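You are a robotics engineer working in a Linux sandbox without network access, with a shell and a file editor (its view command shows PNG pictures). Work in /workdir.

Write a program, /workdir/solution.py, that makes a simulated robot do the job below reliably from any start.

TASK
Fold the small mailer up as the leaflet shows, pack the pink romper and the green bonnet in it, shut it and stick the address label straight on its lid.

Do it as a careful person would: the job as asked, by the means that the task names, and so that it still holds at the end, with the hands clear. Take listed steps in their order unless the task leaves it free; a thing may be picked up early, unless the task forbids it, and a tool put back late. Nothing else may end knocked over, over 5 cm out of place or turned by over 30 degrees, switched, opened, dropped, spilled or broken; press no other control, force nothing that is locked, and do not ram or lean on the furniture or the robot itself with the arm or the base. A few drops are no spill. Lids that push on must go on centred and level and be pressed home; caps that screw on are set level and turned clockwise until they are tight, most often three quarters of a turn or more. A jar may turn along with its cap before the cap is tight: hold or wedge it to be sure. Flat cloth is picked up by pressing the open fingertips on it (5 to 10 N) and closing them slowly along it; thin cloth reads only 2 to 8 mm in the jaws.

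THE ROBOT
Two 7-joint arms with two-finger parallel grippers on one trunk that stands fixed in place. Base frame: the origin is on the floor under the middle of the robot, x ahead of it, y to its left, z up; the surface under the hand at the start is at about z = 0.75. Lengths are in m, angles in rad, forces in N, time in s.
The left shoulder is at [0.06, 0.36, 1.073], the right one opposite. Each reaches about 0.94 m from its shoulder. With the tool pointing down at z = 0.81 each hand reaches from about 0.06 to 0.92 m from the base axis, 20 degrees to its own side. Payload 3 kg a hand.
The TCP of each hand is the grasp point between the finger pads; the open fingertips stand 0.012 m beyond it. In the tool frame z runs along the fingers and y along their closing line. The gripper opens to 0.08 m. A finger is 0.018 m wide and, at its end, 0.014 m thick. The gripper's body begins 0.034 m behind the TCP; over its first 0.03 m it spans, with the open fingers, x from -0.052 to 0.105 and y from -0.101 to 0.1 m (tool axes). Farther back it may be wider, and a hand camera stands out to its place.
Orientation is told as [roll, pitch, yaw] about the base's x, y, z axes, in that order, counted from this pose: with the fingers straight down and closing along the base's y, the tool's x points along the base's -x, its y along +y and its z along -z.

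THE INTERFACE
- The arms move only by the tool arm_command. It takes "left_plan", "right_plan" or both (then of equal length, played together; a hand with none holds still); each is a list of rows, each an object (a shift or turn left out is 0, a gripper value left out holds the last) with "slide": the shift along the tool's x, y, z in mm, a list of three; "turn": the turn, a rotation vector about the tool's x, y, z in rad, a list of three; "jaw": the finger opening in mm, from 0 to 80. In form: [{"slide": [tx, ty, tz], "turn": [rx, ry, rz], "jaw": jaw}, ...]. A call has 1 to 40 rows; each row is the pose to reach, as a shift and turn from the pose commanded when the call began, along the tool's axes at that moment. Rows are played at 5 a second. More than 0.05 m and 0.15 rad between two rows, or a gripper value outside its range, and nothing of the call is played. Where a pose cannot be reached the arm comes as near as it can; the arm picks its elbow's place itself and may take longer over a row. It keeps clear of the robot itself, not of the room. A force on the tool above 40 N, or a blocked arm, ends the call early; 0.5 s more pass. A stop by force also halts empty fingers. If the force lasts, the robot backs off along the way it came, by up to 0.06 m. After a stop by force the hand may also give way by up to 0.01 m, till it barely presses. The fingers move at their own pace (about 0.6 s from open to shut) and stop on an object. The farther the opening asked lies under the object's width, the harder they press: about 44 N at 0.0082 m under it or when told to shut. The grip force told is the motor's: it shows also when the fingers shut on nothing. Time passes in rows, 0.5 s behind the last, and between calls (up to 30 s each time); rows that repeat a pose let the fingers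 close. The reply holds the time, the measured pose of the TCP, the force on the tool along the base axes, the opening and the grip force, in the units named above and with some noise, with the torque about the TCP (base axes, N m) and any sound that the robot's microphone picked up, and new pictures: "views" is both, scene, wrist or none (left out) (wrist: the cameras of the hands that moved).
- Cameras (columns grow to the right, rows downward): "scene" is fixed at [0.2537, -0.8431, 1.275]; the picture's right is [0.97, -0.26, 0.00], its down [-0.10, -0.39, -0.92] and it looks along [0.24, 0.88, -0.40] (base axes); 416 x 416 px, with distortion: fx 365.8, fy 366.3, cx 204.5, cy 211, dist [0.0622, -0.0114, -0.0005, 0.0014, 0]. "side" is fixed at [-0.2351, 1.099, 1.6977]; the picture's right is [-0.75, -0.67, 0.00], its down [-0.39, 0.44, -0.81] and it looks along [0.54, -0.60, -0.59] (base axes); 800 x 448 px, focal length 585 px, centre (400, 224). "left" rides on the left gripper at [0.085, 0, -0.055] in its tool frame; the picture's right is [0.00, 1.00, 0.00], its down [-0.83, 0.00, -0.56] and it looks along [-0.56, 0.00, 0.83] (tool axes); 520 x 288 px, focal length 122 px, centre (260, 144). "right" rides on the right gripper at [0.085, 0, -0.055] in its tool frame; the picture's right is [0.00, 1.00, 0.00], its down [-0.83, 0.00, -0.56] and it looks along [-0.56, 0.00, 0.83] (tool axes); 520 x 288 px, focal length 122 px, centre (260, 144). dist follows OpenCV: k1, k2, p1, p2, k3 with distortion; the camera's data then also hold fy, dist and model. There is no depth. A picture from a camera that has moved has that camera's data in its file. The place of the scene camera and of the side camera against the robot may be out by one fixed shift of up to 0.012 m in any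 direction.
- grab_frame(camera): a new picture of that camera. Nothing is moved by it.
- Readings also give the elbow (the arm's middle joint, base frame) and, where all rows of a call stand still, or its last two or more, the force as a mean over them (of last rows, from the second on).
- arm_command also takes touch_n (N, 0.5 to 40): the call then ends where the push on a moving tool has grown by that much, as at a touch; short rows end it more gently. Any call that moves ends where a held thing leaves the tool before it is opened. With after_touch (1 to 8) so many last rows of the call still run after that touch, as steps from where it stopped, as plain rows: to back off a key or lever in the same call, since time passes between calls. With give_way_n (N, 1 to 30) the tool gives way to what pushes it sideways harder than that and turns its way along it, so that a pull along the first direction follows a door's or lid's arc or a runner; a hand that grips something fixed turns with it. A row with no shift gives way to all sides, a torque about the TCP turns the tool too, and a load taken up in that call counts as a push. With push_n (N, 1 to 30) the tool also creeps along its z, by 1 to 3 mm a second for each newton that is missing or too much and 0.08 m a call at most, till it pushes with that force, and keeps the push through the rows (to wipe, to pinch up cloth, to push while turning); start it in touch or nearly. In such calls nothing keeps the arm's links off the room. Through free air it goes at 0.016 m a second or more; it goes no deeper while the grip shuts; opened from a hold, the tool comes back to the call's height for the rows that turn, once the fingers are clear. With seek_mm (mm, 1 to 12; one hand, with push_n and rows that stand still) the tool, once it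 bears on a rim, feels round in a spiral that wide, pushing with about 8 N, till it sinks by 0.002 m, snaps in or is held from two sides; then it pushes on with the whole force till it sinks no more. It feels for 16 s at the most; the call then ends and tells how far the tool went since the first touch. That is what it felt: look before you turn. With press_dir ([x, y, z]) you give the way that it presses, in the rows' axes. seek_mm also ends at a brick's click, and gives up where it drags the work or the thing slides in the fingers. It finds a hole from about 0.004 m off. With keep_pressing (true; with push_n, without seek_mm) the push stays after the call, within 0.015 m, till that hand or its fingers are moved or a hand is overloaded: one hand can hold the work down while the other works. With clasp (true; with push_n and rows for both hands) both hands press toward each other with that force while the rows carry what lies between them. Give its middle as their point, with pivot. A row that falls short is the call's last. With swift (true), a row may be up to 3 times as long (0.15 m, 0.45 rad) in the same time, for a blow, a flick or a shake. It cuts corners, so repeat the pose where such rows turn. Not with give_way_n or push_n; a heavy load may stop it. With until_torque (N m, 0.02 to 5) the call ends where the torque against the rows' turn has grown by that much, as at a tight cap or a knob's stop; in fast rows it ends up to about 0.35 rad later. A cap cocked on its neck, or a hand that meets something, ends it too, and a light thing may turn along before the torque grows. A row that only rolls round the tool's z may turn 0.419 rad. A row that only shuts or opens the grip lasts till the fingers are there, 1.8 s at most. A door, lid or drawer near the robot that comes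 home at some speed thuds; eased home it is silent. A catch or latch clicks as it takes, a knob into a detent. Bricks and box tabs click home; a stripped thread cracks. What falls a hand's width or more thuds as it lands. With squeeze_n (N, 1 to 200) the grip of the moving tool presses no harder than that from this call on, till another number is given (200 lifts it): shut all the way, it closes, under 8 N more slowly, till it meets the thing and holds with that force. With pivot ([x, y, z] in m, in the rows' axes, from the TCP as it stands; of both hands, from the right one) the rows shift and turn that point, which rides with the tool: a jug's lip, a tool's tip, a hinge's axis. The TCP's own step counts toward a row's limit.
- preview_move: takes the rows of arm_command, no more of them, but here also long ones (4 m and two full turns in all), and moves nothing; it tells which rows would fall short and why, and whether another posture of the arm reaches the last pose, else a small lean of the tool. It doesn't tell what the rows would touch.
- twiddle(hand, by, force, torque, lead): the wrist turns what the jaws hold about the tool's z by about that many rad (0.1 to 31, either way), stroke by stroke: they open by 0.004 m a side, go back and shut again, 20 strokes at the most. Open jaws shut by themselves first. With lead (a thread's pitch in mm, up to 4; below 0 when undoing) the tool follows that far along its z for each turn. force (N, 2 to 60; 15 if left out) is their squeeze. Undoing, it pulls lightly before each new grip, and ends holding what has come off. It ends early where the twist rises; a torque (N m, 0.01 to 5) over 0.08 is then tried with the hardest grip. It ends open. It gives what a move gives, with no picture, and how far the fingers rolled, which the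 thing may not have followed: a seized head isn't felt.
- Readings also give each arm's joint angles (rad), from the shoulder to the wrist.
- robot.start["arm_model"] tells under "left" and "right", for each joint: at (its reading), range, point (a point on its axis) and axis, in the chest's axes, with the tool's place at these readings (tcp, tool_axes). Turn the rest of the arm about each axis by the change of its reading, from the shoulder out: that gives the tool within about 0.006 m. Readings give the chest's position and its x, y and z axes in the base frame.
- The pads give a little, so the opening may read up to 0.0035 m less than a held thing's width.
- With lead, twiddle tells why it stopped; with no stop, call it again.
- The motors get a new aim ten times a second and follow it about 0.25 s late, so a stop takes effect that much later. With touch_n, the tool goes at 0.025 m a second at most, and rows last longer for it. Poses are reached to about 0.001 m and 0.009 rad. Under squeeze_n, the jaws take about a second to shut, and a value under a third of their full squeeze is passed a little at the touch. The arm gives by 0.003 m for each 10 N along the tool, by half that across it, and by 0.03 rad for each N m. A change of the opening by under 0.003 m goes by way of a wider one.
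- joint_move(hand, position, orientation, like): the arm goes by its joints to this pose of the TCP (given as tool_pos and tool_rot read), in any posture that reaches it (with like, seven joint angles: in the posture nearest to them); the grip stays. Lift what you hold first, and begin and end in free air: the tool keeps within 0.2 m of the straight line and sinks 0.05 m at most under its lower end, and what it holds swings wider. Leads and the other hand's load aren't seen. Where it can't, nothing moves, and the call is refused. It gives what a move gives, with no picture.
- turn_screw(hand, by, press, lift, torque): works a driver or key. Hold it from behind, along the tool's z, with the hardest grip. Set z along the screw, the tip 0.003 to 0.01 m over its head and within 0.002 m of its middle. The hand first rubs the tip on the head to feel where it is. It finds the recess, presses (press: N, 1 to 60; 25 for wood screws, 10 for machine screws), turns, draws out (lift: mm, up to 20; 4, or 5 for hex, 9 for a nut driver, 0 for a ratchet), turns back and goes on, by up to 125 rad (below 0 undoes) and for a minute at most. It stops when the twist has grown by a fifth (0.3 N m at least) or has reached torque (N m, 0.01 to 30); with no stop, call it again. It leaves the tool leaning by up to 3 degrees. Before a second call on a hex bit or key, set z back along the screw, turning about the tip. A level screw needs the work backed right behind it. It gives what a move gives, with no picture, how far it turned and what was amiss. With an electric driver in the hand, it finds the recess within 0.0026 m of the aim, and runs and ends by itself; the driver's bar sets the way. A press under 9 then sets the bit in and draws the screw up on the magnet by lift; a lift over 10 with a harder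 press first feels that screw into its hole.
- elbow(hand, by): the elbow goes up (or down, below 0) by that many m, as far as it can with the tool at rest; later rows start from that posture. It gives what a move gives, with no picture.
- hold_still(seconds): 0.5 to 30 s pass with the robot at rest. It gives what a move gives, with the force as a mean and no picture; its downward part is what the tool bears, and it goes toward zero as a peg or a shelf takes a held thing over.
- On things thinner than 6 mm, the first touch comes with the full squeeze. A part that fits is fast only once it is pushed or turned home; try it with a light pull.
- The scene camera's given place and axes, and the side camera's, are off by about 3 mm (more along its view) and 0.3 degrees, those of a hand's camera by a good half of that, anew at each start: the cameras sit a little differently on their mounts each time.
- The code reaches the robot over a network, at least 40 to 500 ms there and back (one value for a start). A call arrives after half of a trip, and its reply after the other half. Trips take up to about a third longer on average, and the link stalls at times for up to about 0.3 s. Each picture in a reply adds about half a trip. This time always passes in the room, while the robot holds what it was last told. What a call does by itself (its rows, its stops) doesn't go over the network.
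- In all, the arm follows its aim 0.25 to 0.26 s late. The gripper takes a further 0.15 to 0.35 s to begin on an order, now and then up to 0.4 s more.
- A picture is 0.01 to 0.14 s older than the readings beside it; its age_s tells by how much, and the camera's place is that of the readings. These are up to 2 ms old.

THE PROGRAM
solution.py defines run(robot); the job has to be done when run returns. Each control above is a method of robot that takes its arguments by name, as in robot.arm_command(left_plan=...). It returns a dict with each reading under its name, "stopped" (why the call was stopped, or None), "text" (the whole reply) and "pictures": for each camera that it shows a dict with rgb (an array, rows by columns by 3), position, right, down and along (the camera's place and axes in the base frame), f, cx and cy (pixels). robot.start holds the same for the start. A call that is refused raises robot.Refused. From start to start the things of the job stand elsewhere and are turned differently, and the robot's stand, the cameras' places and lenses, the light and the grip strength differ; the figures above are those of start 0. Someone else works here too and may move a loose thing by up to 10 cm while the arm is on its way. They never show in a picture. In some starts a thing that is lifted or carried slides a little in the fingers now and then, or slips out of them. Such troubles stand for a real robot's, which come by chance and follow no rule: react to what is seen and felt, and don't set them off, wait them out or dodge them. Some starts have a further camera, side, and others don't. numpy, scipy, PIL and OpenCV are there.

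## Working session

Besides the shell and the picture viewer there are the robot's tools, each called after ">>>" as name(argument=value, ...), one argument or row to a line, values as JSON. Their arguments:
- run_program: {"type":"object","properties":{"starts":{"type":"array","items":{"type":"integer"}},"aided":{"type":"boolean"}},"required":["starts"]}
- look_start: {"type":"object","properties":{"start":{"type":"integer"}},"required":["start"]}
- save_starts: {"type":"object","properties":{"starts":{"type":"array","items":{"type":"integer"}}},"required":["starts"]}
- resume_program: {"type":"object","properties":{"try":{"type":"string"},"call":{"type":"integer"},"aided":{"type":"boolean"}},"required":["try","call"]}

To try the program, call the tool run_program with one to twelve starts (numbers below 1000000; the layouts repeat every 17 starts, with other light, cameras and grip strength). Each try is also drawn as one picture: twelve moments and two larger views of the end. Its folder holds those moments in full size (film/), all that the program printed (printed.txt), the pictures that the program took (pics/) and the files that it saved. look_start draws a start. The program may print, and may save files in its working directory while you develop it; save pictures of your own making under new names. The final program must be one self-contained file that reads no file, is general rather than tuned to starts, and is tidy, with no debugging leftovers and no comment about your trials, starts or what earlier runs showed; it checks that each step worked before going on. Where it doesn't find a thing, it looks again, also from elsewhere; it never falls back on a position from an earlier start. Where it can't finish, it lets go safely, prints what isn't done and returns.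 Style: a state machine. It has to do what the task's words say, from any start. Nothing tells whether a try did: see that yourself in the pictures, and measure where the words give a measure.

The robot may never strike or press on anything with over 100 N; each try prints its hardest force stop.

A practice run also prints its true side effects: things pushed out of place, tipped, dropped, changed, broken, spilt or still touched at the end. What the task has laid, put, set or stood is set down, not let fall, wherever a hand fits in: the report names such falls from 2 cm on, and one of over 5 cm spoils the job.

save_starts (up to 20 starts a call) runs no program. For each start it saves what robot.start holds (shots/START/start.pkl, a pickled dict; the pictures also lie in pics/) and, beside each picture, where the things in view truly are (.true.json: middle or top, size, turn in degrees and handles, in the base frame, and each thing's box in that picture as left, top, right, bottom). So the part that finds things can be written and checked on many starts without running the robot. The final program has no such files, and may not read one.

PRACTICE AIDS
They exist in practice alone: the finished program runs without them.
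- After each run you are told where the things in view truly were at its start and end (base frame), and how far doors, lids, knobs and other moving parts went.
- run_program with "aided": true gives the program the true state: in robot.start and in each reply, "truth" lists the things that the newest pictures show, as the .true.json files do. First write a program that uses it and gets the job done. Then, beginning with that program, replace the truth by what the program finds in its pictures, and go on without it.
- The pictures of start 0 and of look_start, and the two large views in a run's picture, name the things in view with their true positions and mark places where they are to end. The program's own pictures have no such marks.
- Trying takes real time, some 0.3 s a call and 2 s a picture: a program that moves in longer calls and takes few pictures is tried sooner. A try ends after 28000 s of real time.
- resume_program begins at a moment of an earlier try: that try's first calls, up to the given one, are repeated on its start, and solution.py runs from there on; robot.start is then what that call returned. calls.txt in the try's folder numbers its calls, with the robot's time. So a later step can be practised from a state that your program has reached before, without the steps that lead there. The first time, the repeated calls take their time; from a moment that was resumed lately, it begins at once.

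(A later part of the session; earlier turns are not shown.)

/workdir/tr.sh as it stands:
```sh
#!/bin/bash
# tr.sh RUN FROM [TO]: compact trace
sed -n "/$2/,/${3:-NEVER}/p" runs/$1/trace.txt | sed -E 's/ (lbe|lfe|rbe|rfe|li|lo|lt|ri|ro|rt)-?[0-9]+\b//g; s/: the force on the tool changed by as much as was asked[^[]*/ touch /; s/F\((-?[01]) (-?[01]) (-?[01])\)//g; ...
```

>>> run_program(
  starts=[114,115,116,117,118,120,122,124],
  aided=true,
)

```text
start 114: the program ran to its end; ended at 1022 s after 412 calls; force stops 0; side effects: none; picture: runs/083_start114/film.png
truly, at the start (base frame, m): small mailer middle [0.387, -0.051, 0.751], turned -92.0 degrees; pink romper middle [0.401, 0.274, 0.758], turned -14.0 degrees; small mailer inside top [0.391, -0.051, 0.753], turned -92.0 degrees; green bonnet middle [0.379, 0.412, 0.759], turned -113.0 degrees; address label middle [0.389, -0.431, 0.825], turned -92.0 degrees; bagged navy top middle [0.667, 0.377, 0.782], turned -88.0 degrees; small mailer right lid wing middle [0.543, -0.172, 0.751], turned to 0.0 degrees (shut 90.0, open 0.0); small mailer left lid wing middle [0.551, 0.059, 0.751], turned to 0.0 degrees (shut 90.0, open 0.0); small mailer right back ear middle [0.463, -0.174, 0.751], turned to 0.0 degrees (shut 90.0, open 0.0); bagged grey top middle [0.629, -0.491, 0.783], turned -91.0 degrees; small mailer left inner wall middle [0.395, 0.156, 0.751], turned to -0.0 degrees (shut 90.0, open 0.0); small mailer left back ear middle [0.471, 0.068, 0.751], turned to 0.0 degrees (shut 90.0, open 0.0); bagged checked shirt middle [0.722, 0.391, 0.763], turned -89.0 degrees; bagged light blue top middle [0.629, -0.522, 0.798], turned -88.0 degrees; label feeder middle [0.432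, -0.433, 0.787], turned -92.0 degrees; bagged black top middle [0.657, -0.484, 0.764], turned -92.0 degrees
truly, at the end (base frame, m): small mailer middle [0.552, -0.03, 0.751], turned -88.0 degrees; pink romper middle [0.557, -0.031, 0.76]; small mailer inside top [0.556, -0.03, 0.753], turned -88.0 degrees; green bonnet middle [0.553, -0.03, 0.773]; address label middle [0.556, -0.026, 0.816], turned -88.0 degrees; small mailer right wall top middle [0.555, -0.131, 0.817], turned to 86.1 degrees (shut 90.0, open 0.0); small mailer left wall top middle [0.549, 0.07, 0.817], turned to 88.7 degrees (shut 90.0, open 0.0); small mailer left lid wing middle [0.555, 0.062, 0.791], turned to 89.1 degrees (shut 90.0, open 0.0); small mailer left outer wall middle [0.548, 0.073, 0.784], turned to 89.6 degrees (shut 90.0, open 0.0); small mailer right outer wall middle [0.555, -0.134, 0.784], turned to 89.6 degrees (shut 90.0, open 0.0); small mailer right lid wing middle [0.561, -0.122, 0.791], turned to 91.5 degrees (shut 90.0, open 0.0); small mailer right inner wall middle [0.555, -0.127, 0.785], turned to 93.3 degrees (shut 90.0, open 0.0); small mailer left inner wall middle [0.549, 0.066, 0.785], turned to 90.6 degrees (shut 90.0, open 0.0); small mailer right front ear middle [0.527, -0.131, 0.783], turned to 89.4 degrees (shut 90.0, open 0.0); small mailer left front ear middle [0.521, 0.069, 0.783], turned to 89.4 degrees (shut 90.0, open 0.0); small mailer left back ear middle [0.577, 0.071, 0.783], turned to 89.4 degrees (shut 90.0, open 0.0)
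truly, parts that move: small mailer right lid wing turns from 90 (shut) to 0 (open) degrees: 0 at the start, -0.5 to 154 on the way, 91.5 at the end; small mailer left lid wing turns from 90 (shut) to 0 (open) degrees: 0 at the start, 0 to 143.1 on the way, 89.1 at the end; small mailer right back ear turns from 90 (shut) to 0 (open) degrees: 0 at the start, -1.1 to 136.9 on the way, 89.4 at the end; small mailer left inner wall turns from 90 (shut) to 0 (open) degrees: -0 at the start, -0 to 111.1 on the way, 90.6 at the end; small mailer left back ear turns from 90 (shut) to 0 (open) degrees: 0 at the start, -3.4 to 137.6 on the way, 89.4 at the end; small mailer left wall top turns from 90 (shut) to 0 (open) degrees: -0 at the start, -0.8 to 99 on the way, 88.7 at the end; small mailer left outer wall turns from 90 (shut) to 0 (open) degrees: -0 at the start, -0 to 90.4 on the way, 89.6 at the end; small mailer right wall top turns from 90 (shut) to 0 (open) degrees: -0 at the start, -0 to 93.7 on the way, 86.1 at the end
The mailer is packed, shut and labelled.
END rub_label t=1018 wall=1706

start 115: the program ran to its end; ended at 930 s after 409 calls; force stops 0; side effects: none; picture: runs/083_start115/film.png
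truly, at the start (base frame, m): small mailer middle [0.547, 0.0, 0.751], turned -90.0 degrees; pink romper middle [0.58, 0.305, 0.758], turned 0.0 degrees; small mailer inside top [0.551, 0.0, 0.753], turned -90.0 degrees; green bonnet middle [0.594, 0.405, 0.759], turned -19.0 degrees; address label middle [0.526, -0.362, 0.825], turned -86.0 degrees; small mailer right back ear middle [0.626, -0.121, 0.751], turned to 0.0 degrees (shut 90.0, open 0.0); small mailer right lid wing middle [0.707, -0.116, 0.751], turned to 0.0 degrees (shut 90.0, open 0.0); small mailer right wall top middle [0.547, -0.172, 0.751], turned to -0.0 degrees (shut 90.0, open 0.0); small mailer right inner wall middle [0.547, -0.207, 0.751], turned to -0.0 degrees (shut 90.0, open 0.0); small mailer right outer wall middle [0.547, -0.136, 0.751], turned to -0.0 degrees (shut 90.0, open 0.0); label feeder middle [0.569, -0.359, 0.787], turned -86.0 degrees; small mailer back wall middle [0.628, 0.0, 0.751], turned to -0.0 degrees (shut 90.0, open 0.0); small mailer lid middle [0.707, 0.0, 0.751], turned to -0.0 degrees (shut 90.0, open 0.0); small mailer right front ear middle [0.468, -0.121, 0.751], turned to -0.0 degrees (shut 90.0, open 0.0); small mailer left inner wall middle [0.547, 0.207, 0.751], turned to -0.0 degrees (shut 90.0, open 0.0); small mailer tuck flap middle [0.783, 0.0, 0.751], turned to -0.0 degrees (shut 90.0, open 0.0)
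truly, at the end (base frame, m): small mailer middle [0.553, -0.023, 0.751], turned -91.0 degrees; pink romper middle [0.547, -0.021, 0.76]; small mailer inside top [0.557, -0.023, 0.753], turned -91.0 degrees; green bonnet middle [0.554, -0.022, 0.771]; address label middle [0.555, -0.02, 0.816], turned -92.0 degrees; small mailer right wall top middle [0.551, -0.123, 0.817], turned to 84.8 degrees (shut 90.0, open 0.0); small mailer left wall top middle [0.554, 0.078, 0.817], turned to 87.0 degrees (shut 90.0, open 0.0); small mailer right lid wing middle [0.555, -0.115, 0.791], turned to 89.4 degrees (shut 90.0, open 0.0); small mailer right outer wall middle [0.55, -0.126, 0.784], turned to 89.6 degrees (shut 90.0, open 0.0); small mailer left lid wing middle [0.558, 0.07, 0.791], turned to 89.1 degrees (shut 90.0, open 0.0); small mailer left outer wall middle [0.555, 0.081, 0.784], turned to 89.6 degrees (shut 90.0, open 0.0); small mailer right inner wall middle [0.551, -0.119, 0.785], turned to 94.5 degrees (shut 90.0, open 0.0); small mailer right front ear middle [0.523, -0.122, 0.783], turned to 89.4 degrees (shut 90.0, open 0.0); small mailer left inner wall middle [0.554, 0.074, 0.785], turned to 92.4 degrees (shut 90.0, open 0.0); small mailer left front ear middle [0.527, 0.078, 0.783], turned to 89.4 degrees (shut 90.0, open 0.0); small mailer right back ear middle [0.578, -0.123, 0.783], turned to 89.4 degrees (shut 90.0, open 0.0)
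truly, parts that move: small mailer right back ear turns from 90 (shut) to 0 (open) degrees: 0 at the start, -1.2 to 138.7 on the way, 89.4 at the end; small mailer right lid wing turns from 90 (shut) to 0 (open) degrees: 0 at the start, -1.5 to 151 on the way, 89.4 at the end; small mailer right wall top turns from 90 (shut) to 0 (open) degrees: -0 at the start, -0 to 95.5 on the way, 84.8 at the end; small mailer right inner wall turns from 90 (shut) to 0 (open) degrees: -0 at the start, -0 to 110.8 on the way, 94.5 at the end; small mailer right outer wall turns from 90 (shut) to 0 (open) degrees: -0 at the start, -0 to 90.4 on the way, 89.6 at the end; small mailer back wall turns from 90 (shut) to 0 (open) degrees: -0 at the start, -0 to 133.7 on the way, 89.5 at the end; small mailer lid turns from 90 (shut) to 0 (open) degrees: -0 at the start, -2.4 to 93.3 on the way, 93.3 at the end; small mailer right front ear turns from 90 (shut) to 0 (open) degrees: -0 at the start, -5.6 to 134.9 on the way, 89.4 at the end
The mailer is packed, shut and labelled.
END rub_label t=928 wall=1701

start 116: the program ran to its end; ended at 807 s after 366 calls; force stops 5, the hardest at 47 N; side effects: none; picture: runs/083_start116/film.png
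truly, at the start (base frame, m): small mailer middle [0.395, -0.05, 0.751], turned -90.0 degrees; pink romper middle [0.43, 0.255, 0.758], turned 0.0 degrees; small mailer inside top [0.399, -0.05, 0.753], turned -90.0 degrees; green bonnet middle [0.389, 0.383, 0.759], turned -106.0 degrees; address label middle [0.357, -0.414, 0.825], turned -98.0 degrees; bagged navy top middle [0.667, 0.377, 0.782], turned -88.0 degrees; small mailer left lid wing middle [0.553, 0.067, 0.751], turned to 0.0 degrees (shut 90.0, open 0.0); small mailer left back ear middle [0.473, 0.072, 0.751], turned to 0.0 degrees (shut 90.0, open 0.0); small mailer left inner wall middle [0.393, 0.157, 0.751], turned to -0.0 degrees (shut 90.0, open 0.0); small mailer left wall top middle [0.393, 0.122, 0.751], turned to -0.0 degrees (shut 90.0, open 0.0); small mailer left outer wall middle [0.394, 0.086, 0.751], turned to -0.0 degrees (shut 90.0, open 0.0); bagged checked shirt middle [0.722, 0.391, 0.763], turned -89.0 degrees; small mailer right back ear middle [0.475, -0.171, 0.751], turned to 0.0 degrees (shut 90.0, open 0.0); small mailer right inner wall middle [0.396, -0.257, 0.751], turned to -0.0 degrees (shut 90.0, open 0.0); small mailer right wall top middle [0.396, -0.222, 0.751], turned to -0.0 degrees (shut 90.0, open 0.0); small mailer right lid wing middle [0.555, -0.164, 0.751], turned to 0.0 degrees (shut 90.0, open 0.0)
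truly, at the end (base frame, m): small mailer middle [0.483, -0.024, 0.751], turned -80.0 degrees; pink romper middle [0.485, -0.025, 0.76]; small mailer inside top [0.487, -0.023, 0.753], turned -80.0 degrees; green bonnet middle [0.479, -0.023, 0.771]; address label middle [0.357, -0.414, 0.825], turned -98.0 degrees; small mailer tuck flap middle [0.498, -0.021, 0.907], turned to 85.0 degrees (shut 90.0, open 0.0); small mailer lid middle [0.533, -0.015, 0.862], turned to 16.6 degrees (shut 90.0, open 0.0); small mailer right lid wing middle [0.527, -0.112, 0.858], turned to 83.1 degrees (shut 90.0, open 0.0); small mailer left lid wing middle [0.494, 0.077, 0.858], turned to 77.8 degrees (shut 90.0, open 0.0); small mailer right wall top middle [0.5, -0.122, 0.817], turned to 84.9 degrees (shut 90.0, open 0.0); small mailer back wall middle [0.535, -0.014, 0.784], turned to 81.7 degrees (shut 90.0, open 0.0); small mailer right outer wall middle [0.501, -0.126, 0.784], turned to 89.6 degrees (shut 90.0, open 0.0); small mailer right front ear middle [0.473, -0.127, 0.783], turned to 89.4 degrees (shut 90.0, open 0.0); small mailer right inner wall middle [0.499, -0.118, 0.785], turned to 94.5 degrees (shut 90.0, open 0.0); small mailer right back ear middle [0.532, -0.117, 0.785], turned to 89.3 degrees (shut 90.0, open 0.0); small mailer left inner wall middle [0.46, 0.103, 0.813], turned to 56.7 degrees (shut 90.0, open 0.0)
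truly, parts that move: small mailer left lid wing turns from 90 (shut) to 0 (open) degrees: 0 at the start, 0 to 141 on the way, 77.8 at the end; small mailer left back ear turns from 90 (shut) to 0 (open) degrees: 0 at the start, -3.6 to 141.2 on the way, 83.7 at the end; small mailer left inner wall turns from 90 (shut) to 0 (open) degrees: -0 at the start, -0 to 111.5 on the way, 56.7 at the end; small mailer left wall top turns from 90 (shut) to 0 (open) degrees: -0 at the start, -0.8 to 98.8 on the way, 56.9 at the end; small mailer left outer wall turns from 90 (shut) to 0 (open) degrees: -0 at the start, -0 to 90.4 on the way, 35 at the end; small mailer right back ear turns from 90 (shut) to 0 (open) degrees: 0 at the start, -1.2 to 136.8 on the way, 89.3 at the end; small mailer right inner wall turns from 90 (shut) to 0 (open) degrees: -0 at the start, -0 to 110.6 on the way, 94.5 at the end; small mailer right wall top turns from 90 (shut) to 0 (open) degrees: -0 at the start, -0 to 94.7 on the way, 84.9 at the end
TROUBLE fold_left 198 stopped in row 3 (right hand): the force on the tool passed its limit at 40 N (the readings are from after the stop); the commanded pose is 
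Could not fold and lock the left wall: stopped in row 3 (right hand): the force on the tool passed its limit at 40 N (the readings are from after the stop); the commanded pose is now the measured one.
TROUBLE shut 322 stopped in row 3 (left hand): the force on the tool passed its limit at 47 N (the readings are from after the stop); the commanded pose is n
Could not shut the lid: stopped in row 3 (left hand): the force on the tool passed its limit at 47 N (the readings are from after the stop); the commanded pose is now the measured one.
TROUBLE shut 345 stopped in row 9 (left hand): the force on the tool passed its limit at 42 N (the readings are from after the stop); the commanded pose is n
Could not shut the lid: stopped in row 9 (left hand): the force on the tool passed its limit at 42 N (the readings are from after the stop); the commanded pose is now the measured one.
TROUBLE shut 362 stopped in row 4 (left hand): the force on the tool passed its limit at 44 N (the readings are from after the stop); the commanded pose is n
Could not shut the lid: stopped in row 4 (left hand): the force on the tool passed its limit at 44 N (the readings are from after the stop); the commanded pose is now the measured one.
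Not done: shut the lid; take the label; lay the label on the lid; rub the label down.
END shut t=807 wall=1535

start 117: the program ran to its end; ended at 897 s after 401 calls; force stops 0; side effects: none; picture: runs/083_start117/film.png
truly, at the start (base frame, m): small mailer middle [0.597, -0.05, 0.751], turned -90.0 degrees; pink romper middle [0.623, 0.268, 0.758], turned 0.0 degrees; small mailer inside top [0.601, -0.05, 0.753], turned -90.0 degrees; green bonnet middle [0.571, 0.374, 0.759], turned 162.0 degrees; address label middle [0.584, -0.423, 0.825], turned -94.0 degrees; small mailer right front ear middle [0.518, -0.171, 0.751], turned to -0.0 degrees (shut 90.0, open 0.0); small mailer right outer wall middle [0.597, -0.186, 0.751], turned to -0.0 degrees (shut 90.0, open 0.0); small mailer right wall top middle [0.597, -0.222, 0.751], turned to -0.0 degrees (shut 90.0, open 0.0); small mailer right inner wall middle [0.597, -0.257, 0.751], turned to -0.0 degrees (shut 90.0, open 0.0); small mailer front wall middle [0.516, -0.05, 0.751], turned to 0.0 degrees (shut 90.0, open 0.0); small mailer right back ear middle [0.676, -0.171, 0.751], turned to 0.0 degrees (shut 90.0, open 0.0); small mailer left inner wall middle [0.597, 0.157, 0.751], turned to -0.0 degrees (shut 90.0, open 0.0); small mailer left wall top middle [0.597, 0.122, 0.751], turned to -0.0 degrees (shut 90.0, open 0.0); small mailer left front ear middle [0.518, 0.071, 0.751], turned to -0.0 degrees (shut 90.0, open 0.0); small mailer back wall middle [0.678, -0.05, 0.751], turned to -0.0 degrees (shut 90.0, open 0.0); label feeder middle [0.627, -0.426, 0.787], turned -94.0 degrees
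truly, at the end (base frame, m): small mailer middle [0.553, -0.018, 0.751], turned -89.0 degrees; pink romper middle [0.549, -0.015, 0.76]; small mailer inside top [0.557, -0.018, 0.753], turned -89.0 degrees; green bonnet middle [0.566, -0.012, 0.773]; address label middle [0.555, -0.016, 0.816], turned -88.0 degrees; small mailer right wall top middle [0.556, -0.118, 0.817], turned to 85.2 degrees (shut 90.0, open 0.0); small mailer left wall top middle [0.551, 0.082, 0.817], turned to 88.5 degrees (shut 90.0, open 0.0); small mailer right lid wing middle [0.561, -0.111, 0.791], turned to 89.1 degrees (shut 90.0, open 0.0); small mailer right outer wall middle [0.556, -0.122, 0.784], turned to 89.6 degrees (shut 90.0, open 0.0); small mailer right inner wall middle [0.556, -0.115, 0.785], turned to 94.1 degrees (shut 90.0, open 0.0); small mailer right front ear middle [0.528, -0.119, 0.783], turned to 89.4 degrees (shut 90.0, open 0.0); small mailer left lid wing middle [0.557, 0.074, 0.791], turned to 89.1 degrees (shut 90.0, open 0.0); small mailer left outer wall middle [0.551, 0.085, 0.784], turned to 89.6 degrees (shut 90.0, open 0.0); small mailer left inner wall middle [0.551, 0.078, 0.785], turned to 90.8 degrees (shut 90.0, open 0.0); small mailer left front ear middle [0.524, 0.081, 0.783], turned to 89.4 degrees (shut 90.0, open 0.0); small mailer right back ear middle [0.584, -0.118, 0.783], turned to 89.4 degrees (shut 90.0, open 0.0)
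truly, parts that move: small mailer right front ear turns from 90 (shut) to 0 (open) degrees: -0 at the start, -5 to 138.5 on the way, 89.4 at the end; small mailer right outer wall turns from 90 (shut) to 0 (open) degrees: -0 at the start, -0 to 90.4 on the way, 89.6 at the end; small mailer right wall top turns from 90 (shut) to 0 (open) degrees: -0 at the start, -0 to 92.2 on the way, 85.2 at the end; small mailer right inner wall turns from 90 (shut) to 0 (open) degrees: -0 at the start, -0 to 111.3 on the way, 94.1 at the end; small mailer front wall turns from 90 (shut) to 0 (open) degrees: 0 at the start, 0 to 137.3 on the way, 89.7 at the end; small mailer right back ear turns from 90 (shut) to 0 (open) degrees: 0 at the start, -1.1 to 139.1 on the way, 89.4 at the end; small mailer left inner wall turns from 90 (shut) to 0 (open) degrees: -0 at the start, -0 to 111.3 on the way, 90.8 at the end; small mailer left wall top turns from 90 (shut) to 0 (open) degrees: -0 at the start, -0.8 to 99.3 on the way, 88.5 at the end
The mailer is packed, shut and labelled.
END rub_label t=895 wall=1576

start 118: the program ran to its end; ended at 918 s after 434 calls; force stops 0; side effects: none; picture: runs/083_start118/film.png
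truly, at the start (base frame, m): small mailer middle [0.588, -0.05, 0.751], turned -88.0 degrees; pink romper middle [0.581, 0.285, 0.758], turned -17.0 degrees; small mailer inside top [0.592, -0.05, 0.753], turned -88.0 degrees; green bonnet middle [0.622, 0.39, 0.759], turned 175.0 degrees; address label middle [0.568, -0.405, 0.825], turned -98.0 degrees; small mailer right wall top middle [0.593, -0.222, 0.751], turned to -0.0 degrees (shut 90.0, open 0.0); small mailer right inner wall middle [0.594, -0.257, 0.751], turned to -0.0 degrees (shut 90.0, open 0.0); small mailer right front ear middle [0.512, -0.173, 0.751], turned to -0.0 degrees (shut 90.0, open 0.0); small mailer right outer wall middle [0.592, -0.186, 0.751], turned to -0.0 degrees (shut 90.0, open 0.0); label feeder middle [0.611, -0.41, 0.787], turned -98.0 degrees; small mailer left inner wall middle [0.582, 0.157, 0.751], turned to -0.0 degrees (shut 90.0, open 0.0); small mailer right back ear middle [0.671, -0.169, 0.751], turned to 0.0 degrees (shut 90.0, open 0.0); small mailer left wall top middle [0.583, 0.122, 0.751], turned to -0.0 degrees (shut 90.0, open 0.0); small mailer front wall middle [0.508, -0.052, 0.751], turned to 0.0 degrees (shut 90.0, open 0.0); small mailer left outer wall middle [0.584, 0.086, 0.751], turned to -0.0 degrees (shut 90.0, open 0.0); small mailer right lid wing middle [0.751, -0.161, 0.751], turned to 0.0 degrees (shut 90.0, open 0.0)
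truly, at the end (base frame, m): small mailer middle [0.552, -0.032, 0.751], turned -88.0 degrees; pink romper middle [0.556, -0.028, 0.761]; small mailer inside top [0.556, -0.032, 0.753], turned -88.0 degrees; green bonnet middle [0.545, -0.033, 0.775]; address label middle [0.552, -0.028, 0.816], turned -88.0 degrees; small mailer right wall top middle [0.555, -0.132, 0.817], turned to 88.1 degrees (shut 90.0, open 0.0); small mailer left wall top middle [0.549, 0.069, 0.817], turned to 85.7 degrees (shut 90.0, open 0.0); small mailer right lid wing middle [0.56, -0.124, 0.791], turned to 89.6 degrees (shut 90.0, open 0.0); small mailer right outer wall middle [0.556, -0.135, 0.784], turned to 89.6 degrees (shut 90.0, open 0.0); small mailer right front ear middle [0.528, -0.133, 0.783], turned to 89.4 degrees (shut 90.0, open 0.0); small mailer right inner wall middle [0.555, -0.128, 0.785], turned to 91.3 degrees (shut 90.0, open 0.0); small mailer left lid wing middle [0.554, 0.061, 0.791], turned to 89.1 degrees (shut 90.0, open 0.0); small mailer left outer wall middle [0.549, 0.072, 0.784], turned to 89.6 degrees (shut 90.0, open 0.0); small mailer left inner wall middle [0.549, 0.065, 0.785], turned to 93.6 degrees (shut 90.0, open 0.0); small mailer left front ear middle [0.522, 0.068, 0.783], turned to 89.4 degrees (shut 90.0, open 0.0); small mailer right back ear middle [0.583, -0.131, 0.783], turned to 89.4 degrees (shut 90.0, open 0.0)
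truly, parts that move: small mailer right wall top turns from 90 (shut) to 0 (open) degrees: -0 at the start, -0 to 91.9 on the way, 88.1 at the end; small mailer right inner wall turns from 90 (shut) to 0 (open) degrees: -0 at the start, -0 to 110.4 on the way, 91.3 at the end; small mailer right front ear turns from 90 (shut) to 0 (open) degrees: -0 at the start, -4.4 to 138.6 on the way, 89.4 at the end; small mailer right outer wall turns from 90 (shut) to 0 (open) degrees: -0 at the start, -0 to 90.4 on the way, 89.6 at the end; small mailer left inner wall turns from 90 (shut) to 0 (open) degrees: -0 at the start, -0 to 109.9 on the way, 93.6 at the end; small mailer right back ear turns from 90 (shut) to 0 (open) degrees: 0 at the start, -1.1 to 140 on the way, 89.4 at the end; small mailer left wall top turns from 90 (shut) to 0 (open) degrees: -0 at the start, -0.8 to 99 on the way, 85.7 at the end; small mailer front wall turns from 90 (shut) to 0 (open) degrees: 0 at the start, 0 to 136.9 on the way, 89.1 at the end
The mailer is packed, shut and labelled.
END rub_label t=916 wall=1683

start 120: the program ran to its end; ended at 865 s after 400 calls; force stops 0; side effects: none; picture: runs/083_start120/film.png
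truly, at the start (base frame, m): small mailer middle [0.597, -0.05, 0.751], turned -90.0 degrees; pink romper middle [0.627, 0.27, 0.758], turned -7.0 degrees; small mailer inside top [0.601, -0.05, 0.753], turned -90.0 degrees; green bonnet middle [0.606, 0.399, 0.759], turned 82.0 degrees; address label middle [0.585, -0.407, 0.825], turned -111.0 degrees; small mailer right outer wall middle [0.597, -0.186, 0.751], turned to -0.0 degrees (shut 90.0, open 0.0); small mailer right wall top middle [0.597, -0.222, 0.751], turned to -0.0 degrees (shut 90.0, open 0.0); small mailer right inner wall middle [0.597, -0.257, 0.751], turned to -0.0 degrees (shut 90.0, open 0.0); small mailer left inner wall middle [0.597, 0.157, 0.751], turned to -0.0 degrees (shut 90.0, open 0.0); small mailer right back ear middle [0.676, -0.171, 0.751], turned to 0.0 degrees (shut 90.0, open 0.0); small mailer right front ear middle [0.518, -0.171, 0.751], turned to -0.0 degrees (shut 90.0, open 0.0); small mailer left wall top middle [0.597, 0.122, 0.751], turned to -0.0 degrees (shut 90.0, open 0.0); small mailer right lid wing middle [0.757, -0.166, 0.751], turned to 0.0 degrees (shut 90.0, open 0.0); small mailer back wall middle [0.678, -0.05, 0.751], turned to -0.0 degrees (shut 90.0, open 0.0); small mailer front wall middle [0.516, -0.05, 0.751], turned to 0.0 degrees (shut 90.0, open 0.0); small mailer left outer wall middle [0.597, 0.086, 0.751], turned to -0.0 degrees (shut 90.0, open 0.0)
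truly, at the end (base frame, m): small mailer middle [0.554, -0.024, 0.751], turned -90.0 degrees; pink romper middle [0.549, -0.037, 0.76]; small mailer inside top [0.558, -0.024, 0.753], turned -90.0 degrees; green bonnet middle [0.555, -0.012, 0.776]; address label middle [0.554, -0.022, 0.816], turned -90.0 degrees; small mailer right wall top middle [0.553, -0.124, 0.817], turned to 82.8 degrees (shut 90.0, open 0.0); small mailer left wall top middle [0.555, 0.076, 0.817], turned to 90.4 degrees (shut 90.0, open 0.0); small mailer right lid wing middle [0.558, -0.117, 0.791], turned to 89.1 degrees (shut 90.0, open 0.0); small mailer right outer wall middle [0.553, -0.128, 0.784], turned to 89.6 degrees (shut 90.0, open 0.0); small mailer right inner wall middle [0.553, -0.121, 0.786], turned to 96.6 degrees (shut 90.0, open 0.0); small mailer left lid wing middle [0.559, 0.068, 0.791], turned to 89.1 degrees (shut 90.0, open 0.0); small mailer left outer wall middle [0.555, 0.079, 0.784], turned to 89.6 degrees (shut 90.0, open 0.0); small mailer right front ear middle [0.526, -0.124, 0.783], turned to 89.4 degrees (shut 90.0, open 0.0); small mailer left front ear middle [0.527, 0.076, 0.783], turned to 89.4 degrees (shut 90.0, open 0.0); small mailer left inner wall middle [0.555, 0.072, 0.785], turned to 89.0 degrees (shut 90.0, open 0.0); small mailer right back ear middle [0.581, -0.125, 0.783], turned to 89.4 degrees (shut 90.0, open 0.0)
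truly, parts that move: small mailer right outer wall turns from 90 (shut) to 0 (open) degrees: -0 at the start, -0 to 90.4 on the way, 89.6 at the end; small mailer right wall top turns from 90 (shut) to 0 (open) degrees: -0 at the start, -0 to 91.9 on the way, 82.8 at the end; small mailer right inner wall turns from 90 (shut) to 0 (open) degrees: -0 at the start, -0 to 110.4 on the way, 96.6 at the end; small mailer left inner wall turns from 90 (shut) to 0 (open) degrees: -0 at the start, -0 to 109.2 on the way, 89 at the end; small mailer right back ear turns from 90 (shut) to 0 (open) degrees: 0 at the start, -1.2 to 138.7 on the way, 89.4 at the end; small mailer right front ear turns from 90 (shut) to 0 (open) degrees: -0 at the start, -4 to 140.7 on the way, 89.4 at the end; small mailer left wall top turns from 90 (shut) to 0 (open) degrees: -0 at the start, -0.8 to 99 on the way, 90.4 at the end; small mailer right lid wing turns from 90 (shut) to 0 (open) degrees: 0 at the start, -0.7 to 150.7 on the way, 89.1 at the end
The mailer is packed, shut and labelled.
END rub_label t=864 wall=1520

start 122: the program ran to its end; ended at 1029 s after 415 calls; force stops 0; side effects: none; picture: runs/083_start122/film.png
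truly, at the start (base frame, m): small mailer middle [0.397, -0.1, 0.751], turned -90.0 degrees; pink romper middle [0.43, 0.205, 0.758], turned 0.0 degrees; small mailer inside top [0.401, -0.1, 0.753], turned -90.0 degrees; green bonnet middle [0.431, 0.336, 0.759], turned -73.0 degrees; address label middle [0.355, -0.489, 0.825], turned -83.0 degrees; small mailer right lid wing middle [0.557, -0.216, 0.751], turned to 0.0 degrees (shut 90.0, open 0.0); small mailer right back ear middle [0.476, -0.221, 0.751], turned to 0.0 degrees (shut 90.0, open 0.0); bagged navy top middle [0.667, 0.327, 0.782], turned -88.0 degrees; small mailer right wall top middle [0.397, -0.272, 0.751], turned to -0.0 degrees (shut 90.0, open 0.0); small mailer right inner wall middle [0.397, -0.307, 0.751], turned to -0.0 degrees (shut 90.0, open 0.0); small mailer right outer wall middle [0.397, -0.236, 0.751], turned to -0.0 degrees (shut 90.0, open 0.0); small mailer lid middle [0.557, -0.1, 0.751], turned to -0.0 degrees (shut 90.0, open 0.0); small mailer tuck flap middle [0.633, -0.1, 0.751], turned to -0.0 degrees (shut 90.0, open 0.0); small mailer back wall middle [0.478, -0.1, 0.751], turned to -0.0 degrees (shut 90.0, open 0.0); small mailer left lid wing middle [0.557, 0.016, 0.751], turned to 0.0 degrees (shut 90.0, open 0.0); bagged checked shirt middle [0.722, 0.341, 0.763], turned -89.0 degrees
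truly, at the end (base frame, m): small mailer middle [0.549, -0.022, 0.751], turned -90.0 degrees; pink romper middle [0.555, -0.024, 0.76]; small mailer inside top [0.553, -0.022, 0.753], turned -90.0 degrees; green bonnet middle [0.528, -0.025, 0.769]; address label middle [0.551, -0.019, 0.816], turned -90.0 degrees; small mailer right wall top middle [0.55, -0.122, 0.817], turned to 86.0 degrees (shut 90.0, open 0.0); small mailer left wall top middle [0.548, 0.079, 0.817], turned to 85.8 degrees (shut 90.0, open 0.0); small mailer right lid wing middle [0.554, -0.114, 0.791], turned to 89.1 degrees (shut 90.0, open 0.0); small mailer right outer wall middle [0.55, -0.125, 0.784], turned to 89.6 degrees (shut 90.0, open 0.0); small mailer left lid wing middle [0.552, 0.071, 0.791], turned to 89.1 degrees (shut 90.0, open 0.0); small mailer left outer wall middle [0.548, 0.082, 0.784], turned to 89.6 degrees (shut 90.0, open 0.0); small mailer right inner wall middle [0.55, -0.118, 0.785], turned to 93.4 degrees (shut 90.0, open 0.0); small mailer right front ear middle [0.522, -0.122, 0.783], turned to 89.4 degrees (shut 90.0, open 0.0); small mailer left inner wall middle [0.548, 0.075, 0.785], turned to 93.6 degrees (shut 90.0, open 0.0); small mailer left front ear middle [0.521, 0.078, 0.783], turned to 89.4 degrees (shut 90.0, open 0.0); small mailer right back ear middle [0.577, -0.121, 0.783], turned to 89.4 degrees (shut 90.0, open 0.0)
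truly, parts that move: small mailer right lid wing turns from 90 (shut) to 0 (open) degrees: 0 at the start, -1.5 to 148.3 on the way, 89.1 at the end; small mailer right back ear turns from 90 (shut) to 0 (open) degrees: 0 at the start, -1.2 to 137 on the way, 89.4 at the end; small mailer right wall top turns from 90 (shut) to 0 (open) degrees: -0 at the start, -0 to 93.1 on the way, 86 at the end; small mailer right inner wall turns from 90 (shut) to 0 (open) degrees: -0 at the start, -0 to 110.3 on the way, 93.4 at the end; small mailer right outer wall turns from 90 (shut) to 0 (open) degrees: -0 at the start, -0 to 90.4 on the way, 89.6 at the end; small mailer lid turns from 90 (shut) to 0 (open) degrees: -0 at the start, -2.7 to 93.3 on the way, 93.2 at the end; small mailer tuck flap turns from 90 (shut) to 0 (open) degrees: -0 at the start, -1.3 to 119.7 on the way, 86.2 at the end; small mailer back wall turns from 90 (shut) to 0 (open) degrees: -0 at the start, -0 to 137.1 on the way, 89.6 at the end
The mailer is packed, shut and labelled.
END rub_label t=1026 wall=1723

start 124: the program ran to its end; ended at 903 s after 404 calls; force stops 0; side effects: none; picture: runs/083_start124/film.png
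truly, at the start (base frame, m): small mailer middle [0.547, -0.1, 0.751], turned -90.0 degrees; pink romper middle [0.591, 0.241, 0.758], turned 6.0 degrees; small mailer inside top [0.551, -0.1, 0.753], turned -90.0 degrees; green bonnet middle [0.513, 0.367, 0.759], turned -85.0 degrees; address label middle [0.547, -0.46, 0.825], turned -90.0 degrees; small mailer right back ear middle [0.626, -0.221, 0.751], turned to 0.0 degrees (shut 90.0, open 0.0); small mailer right outer wall middle [0.547, -0.236, 0.751], turned to -0.0 degrees (shut 90.0, open 0.0); small mailer right wall top middle [0.547, -0.272, 0.751], turned to -0.0 degrees (shut 90.0, open 0.0); small mailer left inner wall middle [0.547, 0.107, 0.751], turned to -0.0 degrees (shut 90.0, open 0.0); small mailer right lid wing middle [0.707, -0.216, 0.751], turned to 0.0 degrees (shut 90.0, open 0.0); small mailer right inner wall middle [0.547, -0.307, 0.751], turned to -0.0 degrees (shut 90.0, open 0.0); small mailer back wall middle [0.628, -0.1, 0.751], turned to -0.0 degrees (shut 90.0, open 0.0); small mailer left wall top middle [0.547, 0.072, 0.751], turned to -0.0 degrees (shut 90.0, open 0.0); small mailer right front ear middle [0.467, -0.221, 0.751], turned to -0.0 degrees (shut 90.0, open 0.0); small mailer lid middle [0.707, -0.1, 0.751], turned to -0.0 degrees (shut 90.0, open 0.0); small mailer left outer wall middle [0.547, 0.036, 0.751], turned to -0.0 degrees (shut 90.0, open 0.0)
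truly, at the end (base frame, m): small mailer middle [0.548, -0.021, 0.751], turned -89.0 degrees; pink romper middle [0.551, -0.023, 0.76]; small mailer inside top [0.552, -0.021, 0.753], turned -89.0 degrees; green bonnet middle [0.54, -0.021, 0.772]; address label middle [0.555, -0.014, 0.815], turned -89.0 degrees; small mailer right wall top middle [0.55, -0.121, 0.817], turned to 81.8 degrees (shut 90.0, open 0.0); small mailer left wall top middle [0.546, 0.08, 0.817], turned to 88.1 degrees (shut 90.0, open 0.0); small mailer right outer wall middle [0.55, -0.124, 0.784], turned to 89.6 degrees (shut 90.0, open 0.0); small mailer right lid wing middle [0.561, -0.113, 0.79], turned to 89.1 degrees (shut 90.0, open 0.0); small mailer right inner wall middle [0.55, -0.117, 0.786], turned to 97.5 degrees (shut 90.0, open 0.0); small mailer left outer wall middle [0.546, 0.083, 0.784], turned to 89.6 degrees (shut 90.0, open 0.0); small mailer right front ear middle [0.522, -0.121, 0.783], turned to 89.4 degrees (shut 90.0, open 0.0); small mailer left lid wing middle [0.558, 0.072, 0.79], turned to 89.1 degrees (shut 90.0, open 0.0); small mailer left inner wall middle [0.547, 0.076, 0.785], turned to 91.3 degrees (shut 90.0, open 0.0); small mailer right back ear middle [0.581, -0.12, 0.785], turned to 89.4 degrees (shut 90.0, open 0.0); small mailer left front ear middle [0.519, 0.079, 0.783], turned to 89.4 degrees (shut 90.0, open 0.0)
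truly, parts that move: small mailer right back ear turns from 90 (shut) to 0 (open) degrees: 0 at the start, -1.2 to 137.4 on the way, 89.4 at the end; small mailer right outer wall turns from 90 (shut) to 0 (open) degrees: -0 at the start, -0 to 90.4 on the way, 89.6 at the end; small mailer right wall top turns from 90 (shut) to 0 (open) degrees: -0 at the start, -0 to 90.9 on the way, 81.8 at the end; small mailer left inner wall turns from 90 (shut) to 0 (open) degrees: -0 at the start, -0 to 110.7 on the way, 91.3 at the end; small mailer right lid wing turns from 90 (shut) to 0 (open) degrees: 0 at the start, -1.3 to 145 on the way, 89.1 at the end; small mailer right inner wall turns from 90 (shut) to 0 (open) degrees: -0 at the start, -0 to 111.5 on the way, 97.5 at the end; small mailer back wall turns from 90 (shut) to 0 (open) degrees: -0 at the start, -0 to 136.9 on the way, 83.2 at the end; small mailer left wall top turns from 90 (shut) to 0 (open) degrees: -0 at the start, -0.8 to 99 on the way, 88.1 at the end
The mailer is packed, shut and labelled.
END rub_label t=902 wall=1669
```

```bash
cd /workdir; awk '$1>=183 && $1<=222 || /^(==|!!)/ || /LOOK (1[89]|2[0-2])[0-9] /' runs/083_start116/trace.txt | sed -n '/== fold_left/,/== pack_bonnet/p' | sed -E 's/ (rbe|rfe|ri|ro|rt)-?[0-9]+\b//g; s/stopped in row ([0-9]+) \(([a-z]+) hand\): /row\1 \2 /; s/\(the readings[^[]*//' | cut -c1-250
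```

```text
== fold_left call 152 t=332 wall 657
183 t428 raise_flap:1366  L(-0.5 253.0 74.2)F(-0 0 0)w0.2
184 t429 raise_flap:1367  L(-1.4 205.8 74.7)F(-0 0 0)w0.2  [ba90 fr83 box(554 -105 36) y-1 t20]
185 t432 raise_flap:1368  L(-0.7 189.1 73.4)F(1 -0 -0)w0.2 R(-52.1 -69.6 37.3)F(-1 -1 4)w2.7  [fr83 lfe84 li8 lo37 lt8 box(556 -98 1) y-1 t0]
   LOOK 186 0.5s err(-0.9 -1.4 -0.3) mis 0.014/0.025 lo+2  true(555.9 -97.5 -1.1) fr83 lfe84 li8 lo37 lt8 box(556 -97 1) y-1 t0
189 t438 raise_flap:1375  L(-13.8 119.3 121.6)F(-0 1 1)w0.2 r(-51.4 -64.9 37.1)F(0 0 4)w2.9  [fr82 lfe88 li5 lo86 lt6 box(557 -98 1) y-1 t0]
190 t440 fold_side:1318  R(-47.5 -69.8 37.4)F(0 -0 5)w2.6  [fr89 lfe89 li4 lo84 lt4 box(556 -102 1) y-1 t0]
191 t442 fold_side:1320  L(-11.9 170.1 120.7)F(1 -0 0)w70.1 r(-47.6 -69.7 37.3)F(1 0 4)w2.6  [ba87 fr90 li4 lo78 lt4 box(556 -102 1) y-1 t0]
192 t445 fold_side:1321  L(-11.2 113.1 105.7)F(-1 1 1)w69.9 r(-47.4 -70.0 37.4)F(-1 -1 6)w2.6  [fr90 lfe90 li13 lo90 lt32 box(556 -103 1) y-1 t0]
193 t447 latch:1398  L(-12.7 86.6 70.7)F(-0 -1 1)w69.9 r(-47.6 -69.9 37.3)F(-0 0 6)w2.6  [fr90 lbe90 lfe90 li10 lo90 lt78 box(556 -103 1) y-1 t0]
194 t449 latch:1400  L(-11.5 81.3 55.8)F(-0 -1 2)w60.0 r(-47.6 -69.8 37.3)F(0 2 6)w2.6  [fr90 lbe89 lfe89 li9 lo90 lt97 box(556 -103 1) y-1 t0]
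195 t450 latch:1400  L(-10.4 81.3 41.3)F(-0 -1 1)w54.0 r(-47.6 -69.8 37.3)F(-0 1 5)w2.6  [fr90 lbe89 lfe89 li26 lo90 lt99 box(556 -102 1) y-1 t0]
196 t452 latch:1400  L(-10.7 82.3 27.9)F(-0 -1 0)w46.9 r(-47.6 -69.7 37.2)F(0 -1 5)w2.6  [fr90 lbe89 lfe89 li41 lo90 lt98 box(556 -102 1) y-1 t0]
197 t453 latch:1403  L(-11.3 92.0 28.3)F(-0 -2 -0)w28.3 r(-47.6 -69.4 37.2)F(-1 2 7)w2.6  [fr90 lbe89 lfe89 li61 lo90 lt98 box(556 -102 1) y-1 t0]
198 t455 latch:1404  L(-11.1 97.5 30.6)F(0 -2 -0)w8.9 STOP row3 right the force on the tool passed its limit at 40 N [fr89 lbe90 lfe90 li112 lo90 lt68 box(556 -101 1) y-1 t0]
!! TROUBLE row3 right the force on the tool passed its limit at 40 N 
199 t456 clear_hands:1727  L(-11.0 96.9 30.9)F(-0 -0 0)w30.9  [fr89 lbe89 lfe89 li91 lo89 lt73 box(556 -102 1) y-1 t0]
200 t459 clear_hands:1727  L(-9.4 99.3 227.7)F(0 0 1)w31.1  [ba87 fr89 tu-1 box(556 -102 1) y-1 t0]
201 t460 let_go_wall:1093  R(-48.6 -70.4 39.1)F(0 -1 0)w29.7  [ba87 fr89 tu-1 box(555 -103 0) y-1 t0]
202 t462 let_go_wall:1094  R(-61.4 -88.3 152.0)F(0 1 -0)w29.7  [fr89 li57 tu-1 box(555 -103 0) y-1 t0]
203 t464 clear_hands:1727  R(-59.8 -97.8 227.7)F(0 1 0)w29.7  [lbe84 lfe85 li57 lt57 tu-1 box(555 -103 0) y-1 t0]
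204 t465 clear_hands:1727  L(-9.9 99.6 271.7)F(-0 1 0)w31.1  [fr89 li57 tu-1 box(555 -103 0) y-1 t0]
205 t467 park:1068 joint_move l(-41.1 267.6 257.8)F(0 -1 -0)w31.1  [ba87 fr89 tu-1 box(555 -103 0) y-1 t0]
206 t470 park:1068 joint_move r(-30.0 -220.8 258.3)F(1 -1 1)w29.7  [li57 lt57 tu-1 box(555 -103 0) y-1 t0]
207 t473 look_from_above:1075  L(-21.0 189.2 215.4)F(-0 1 -0)w0.0 R(-19.1 -189.9 214.7)F(0 0 -0)w0.0  [li57 lo50 lt57 tu-1 box(555 -103 0) y-1 t0]
   LOOK 208 1.6s err(0.4 0.1 0.1) mis 0.006/0.000 fr-1 ba-2 lfe-41 lbe-78 lo+53 lt-51 li-45  true(555.0 -103.3 -1.1) li57 lo50 lt57 tu-1 box(555 -103 0) y-1 t0
== fold_left call 210 t=473 wall 949
== pack_romper call 210 t=473 wall 949
211 t476 pack:1430  R(-18.8 -235.5 214.2)F(-0 0 1)w0.0  [lbe84 lfe85 li57 lo50 lt57 tu-1 box(555 -103 0) y-1 t0]
212 t478 is_packed:1450  L(-12.4 37.6 215.2)F(-1 -0 -1)w0.0  [ba87 fr89 lbe84 lfe85 li57 lt57 tu-1 box(555 -103 0) y-1 t0]
214 t480 seek_garment:1458  L(481.8 281.6 259.3)F(0 -0 0)w0.0  [rbe89 tu-1 box(555 -103 0) y-1 t0]
216 t0 end_in_reach:1483 preview_move every row is in reach
217 t485 pick_garment:1469  L(-1.1 46.9 39.3)F(-1 -0 -1)w78.3  [lo50 lt57 tu-1 box(555 -103 0) y-1 t0]
219 t486 pinch_up:1489  L(-1.3 47.5 21.4)F(-0 -0 0)w78.3
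220 t488 pinch_up:1490  L(-1.3 48.4 8.5)F(0 -1 3)w78.3 STOP row6 left the force on the tool changed by as much as was asked; the commanded pose now lies on the row's line, as far along as th
221 t497 pinch_up:1492  L(-1.9 47.8 5.2)F(-1 -2 11)w6.6
222 t499 pinch_up:1493  L(-0.2 47.4 41.1)F(0 0 -0)w5.9
== pack_bonnet call 232 t=513 wall 1027
```

```bash
cd /workdir; for r in 124 117; do echo $r; W=260 ./tr.sh 083_start$r "== shut" | grep -E "square|unpin|shut:155|lay_label|== |rub_label" | sed -E 's/ r\([^)]*\)F\([^)]*\)w[0-9.]+//; s/STOP stopped[^[]*/STOP /; s/ (lw|rw)[0-9]+//g; s/ lab\(.*//' | cut -c1-130 | awk '/rub_label:/{n++; if(n>7) next} {print}'; done
```

```text
124
== shut call 301 t=700 wall 1392
318 t768 square_front_wall:1590  L(-92.4 0.0 102.8)w0.1  [fr83 LID91 tu88 box(549 -25 0) y1 t0]
319 t770 square_front_wall:1591  L(-78.2 0.5 51.6)w0.1  [fr83 LID91 tu88 box(549 -25 0) y1 t0]
320 t773 square_front_wall:1592  L(-62.7 -0.5 52.0)F(-4 2 1)w0.1  [fr90 LID91 tu89 box(549 -26 1) y1 t0]
321 t776 square_front_wall:1593  L(-79.2 18.7 180.6)w0.1  [ba91 fr90 LID91 tu89 box(550 -26 0) y1 t0]
== pick_label call 329 t=786 wall 1512
== lay_label call 342 t=809 wall 1534
343 t811 lay_label:1664  L(40.9 141.6 134.7)w0.1
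344 t814 lay_label:1665  R(-36.0 0.5 176.6)w0.4  [fr90 LID91 tu89 box(549 -25 0) y1 t0
345 t816 lay_label:1670  R(-34.4 -1.5 119.7)w0.4  [ba91 fr90 LID91 tu89 box(549 -25 0) y1 t0
347 t818 lay_label:1677  L(38.9 280.5 242.1)w0.1  [ba91 fr90 LID91 tu89 box(549 -25 0) y1 t0
348 t822 lay_label:1678  R(-32.9 -5.9 98.7)w0.4  [ba91 fr90 LID91 tu89 box(549 -25 0) y1 t0
349 t826 lay_label:1679  R(-32.1 -6.4 74.0)w0.4 STOP [ba91 fr90 LID91 tu89 box(549 -25 0) y0 t0
350 t828 lay_label:1682  R(-31.7 -5.9 72.9)F(-2 -4 19)w0.4  [ba88 fr90 LID94 tu88 box(547 -25 0) y0 t0
351 t830 lay_label:1685  R(-31.9 -10.5 67.6)F(-1 -1 5)w9.1  [ba88 fr90 LID95 tu84 box(547 -24 0) y1 t0
352 t831 lay_label:1685  R(-32.0 -11.9 67.0)F(-0 2 8)w15.7  [ba88 fr90 LID95 tu84 box(547 -23 0) y1 t0
353 t833 lay_label:1685  R(-31.4 -16.0 67.5)F(-0 2 9)w25.0  [ba88 fr90 LID95 tu84 box(547 -22 0) y1 t0
354 t836 lay_label:1685  R(-31.7 -33.0 69.6)F(-0 4 7)w60.6  [ba87 fr90 LID96 tu84 box(547 -19 0) y1 t0
355 t838 lay_label:1687  R(-33.9 -63.3 166.6)w60.5  [ba87 fr90 LID96 tu84 box(547 -19 0) y1 t0
== rub_label call 355 t=838 wall 1587
363 t847 rub_label:1699  R(-17.6 -292.4 228.5)w0.0  [fr90 LID96 tu84 box(547 -19 0) y1 t0
364 t849 rub_label:1701  L(32.2 1.6 131.0)w0.1  [ba87 fr90 LID96 tu84 box(547 -19 0) y1 t0
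365 t851 rub_label:1703  L(31.3 1.3 83.1)w0.1
366 t853 rub_label:1704  L(32.1 -0.2 68.3)w0.1 STOP [ba87 fr90 LID96 tu84 box(548 -19 0) y1 t0
367 t854 rub_label:1705  L(33.2 -0.6 68.2)F(0 1 8)w0.1  [ba87 fr90 LID96 tu84 box(548 -20 1) y1 t1
368 t855 rub_label:1706  L(32.0 -0.8 79.7)w0.1  [ba87 fr90 LID96 tu84 box(548 -19 0) y1 t0
369 t856 rub_label:1703  L(7.5 0.2 76.8)w0.1
117
== shut call 298 t=692 wall 1325
315 t760 square_front_wall:1590  L(-91.7 -0.5 102.4)w0.0  [fr88 LID92 tu87 box(550 -22 0) y2 t0]
316 t762 square_front_wall:1591  L(-78.1 0.6 50.8)w0.0  [fr88 LID92 tu88 box(550 -22 0) y3 t0]
317 t766 square_front_wall:1592  L(-63.0 -0.4 51.5)F(-3 1 1)w0.0  [fr90 LID92 tu88 box(551 -22 1) y2 t0]
318 t768 square_front_wall:1593  L(-80.4 19.6 181.0)w0.0  [ba91 fr90 LID92 tu88 box(551 -22 0) y2 t0]
== pick_label call 326 t=778 wall 1431
== lay_label call 339 t=800 wall 1455
340 t803 lay_label:1664  L(39.4 139.2 136.4)w0.0
341 t806 lay_label:1665  R(-32.0 0.2 177.7)w0.1  [fr90 LID92 tu88 box(550 -23 0) y2 t0
342 t807 lay_label:1670  R(-32.9 -1.4 122.9)w0.1  [ba91 fr90 LID92 tu88 box(550 -23 0) y2 t0
344 t810 lay_label:1677  L(39.7 278.5 239.2)w0.0  [ba91 fr90 LID92 tu88 box(550 -23 0) y2 t0
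345 t813 lay_label:1678  R(-31.4 -6.1 97.8)w0.1  [ba91 fr90 LID92 tu88 box(550 -23 0) y2 t0
346 t818 lay_label:1679  R(-31.2 -7.0 73.2)w0.1 STOP [ba91 fr90 LID92 tu87 box(550 -23 0) y1 t0
347 t820 lay_label:1682  R(-30.6 -6.5 73.1)F(-3 -2 9)w0.1  [ba90 fr90 LID92 tu87 box(551 -22 0) y1 t0
348 t821 lay_label:1685  R(-30.7 -10.6 66.7)F(-2 -1 6)w8.1  [ba90 fr90 LID93 tu87 box(552 -22 0) y2 t0
349 t823 lay_label:1685  R(-30.1 -12.5 67.0)F(0 2 7)w16.4  [ba90 fr90 LID93 tu86 box(552 -20 0) y1 t0
350 t825 lay_label:1685  R(-29.8 -16.8 67.4)F(-0 3 9)w25.6  [ba90 fr90 LID93 tu86 box(552 -19 0) y2 t0
351 t827 lay_label:1685  R(-30.5 -34.7 69.6)F(-1 3 8)w59.9  [ba90 fr90 LID93 tu86 box(552 -16 0) y1 t0
352 t830 lay_label:1687  R(-31.0 -64.8 166.0)w59.8  [ba90 fr90 LID93 tu86 box(552 -17 0) y1 t0
== rub_label call 352 t=830 wall 1498
360 t840 rub_label:1699  R(-21.4 -288.8 231.3)w0.1  [fr90 LID93 tu86 box(552 -17 0) y1 t0
361 t842 rub_label:1701  L(31.7 0.1 131.0)w0.0  [ba90 fr90 LID93 tu86 box(552 -17 0) y1 t0
362 t843 rub_label:1703  L(30.6 -1.0 82.6)w0.0
363 t845 rub_label:1704  L(30.3 -0.8 68.3)w0.0 STOP 
364 t847 rub_label:1705  L(31.2 -1.0 68.4)F(-2 2 9)w0.0  [ba90 fr90 LID93 tu86 box(552 -17 1) y1 t1
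365 t848 rub_label:1706  L(29.8 -0.6 80.4)w0.0  [ba90 fr90 LID93 tu86 box(552 -17 0) y1 t0
366 t849 rub_label:1703  L(9.0 -0.5 76.8)w0.0
```

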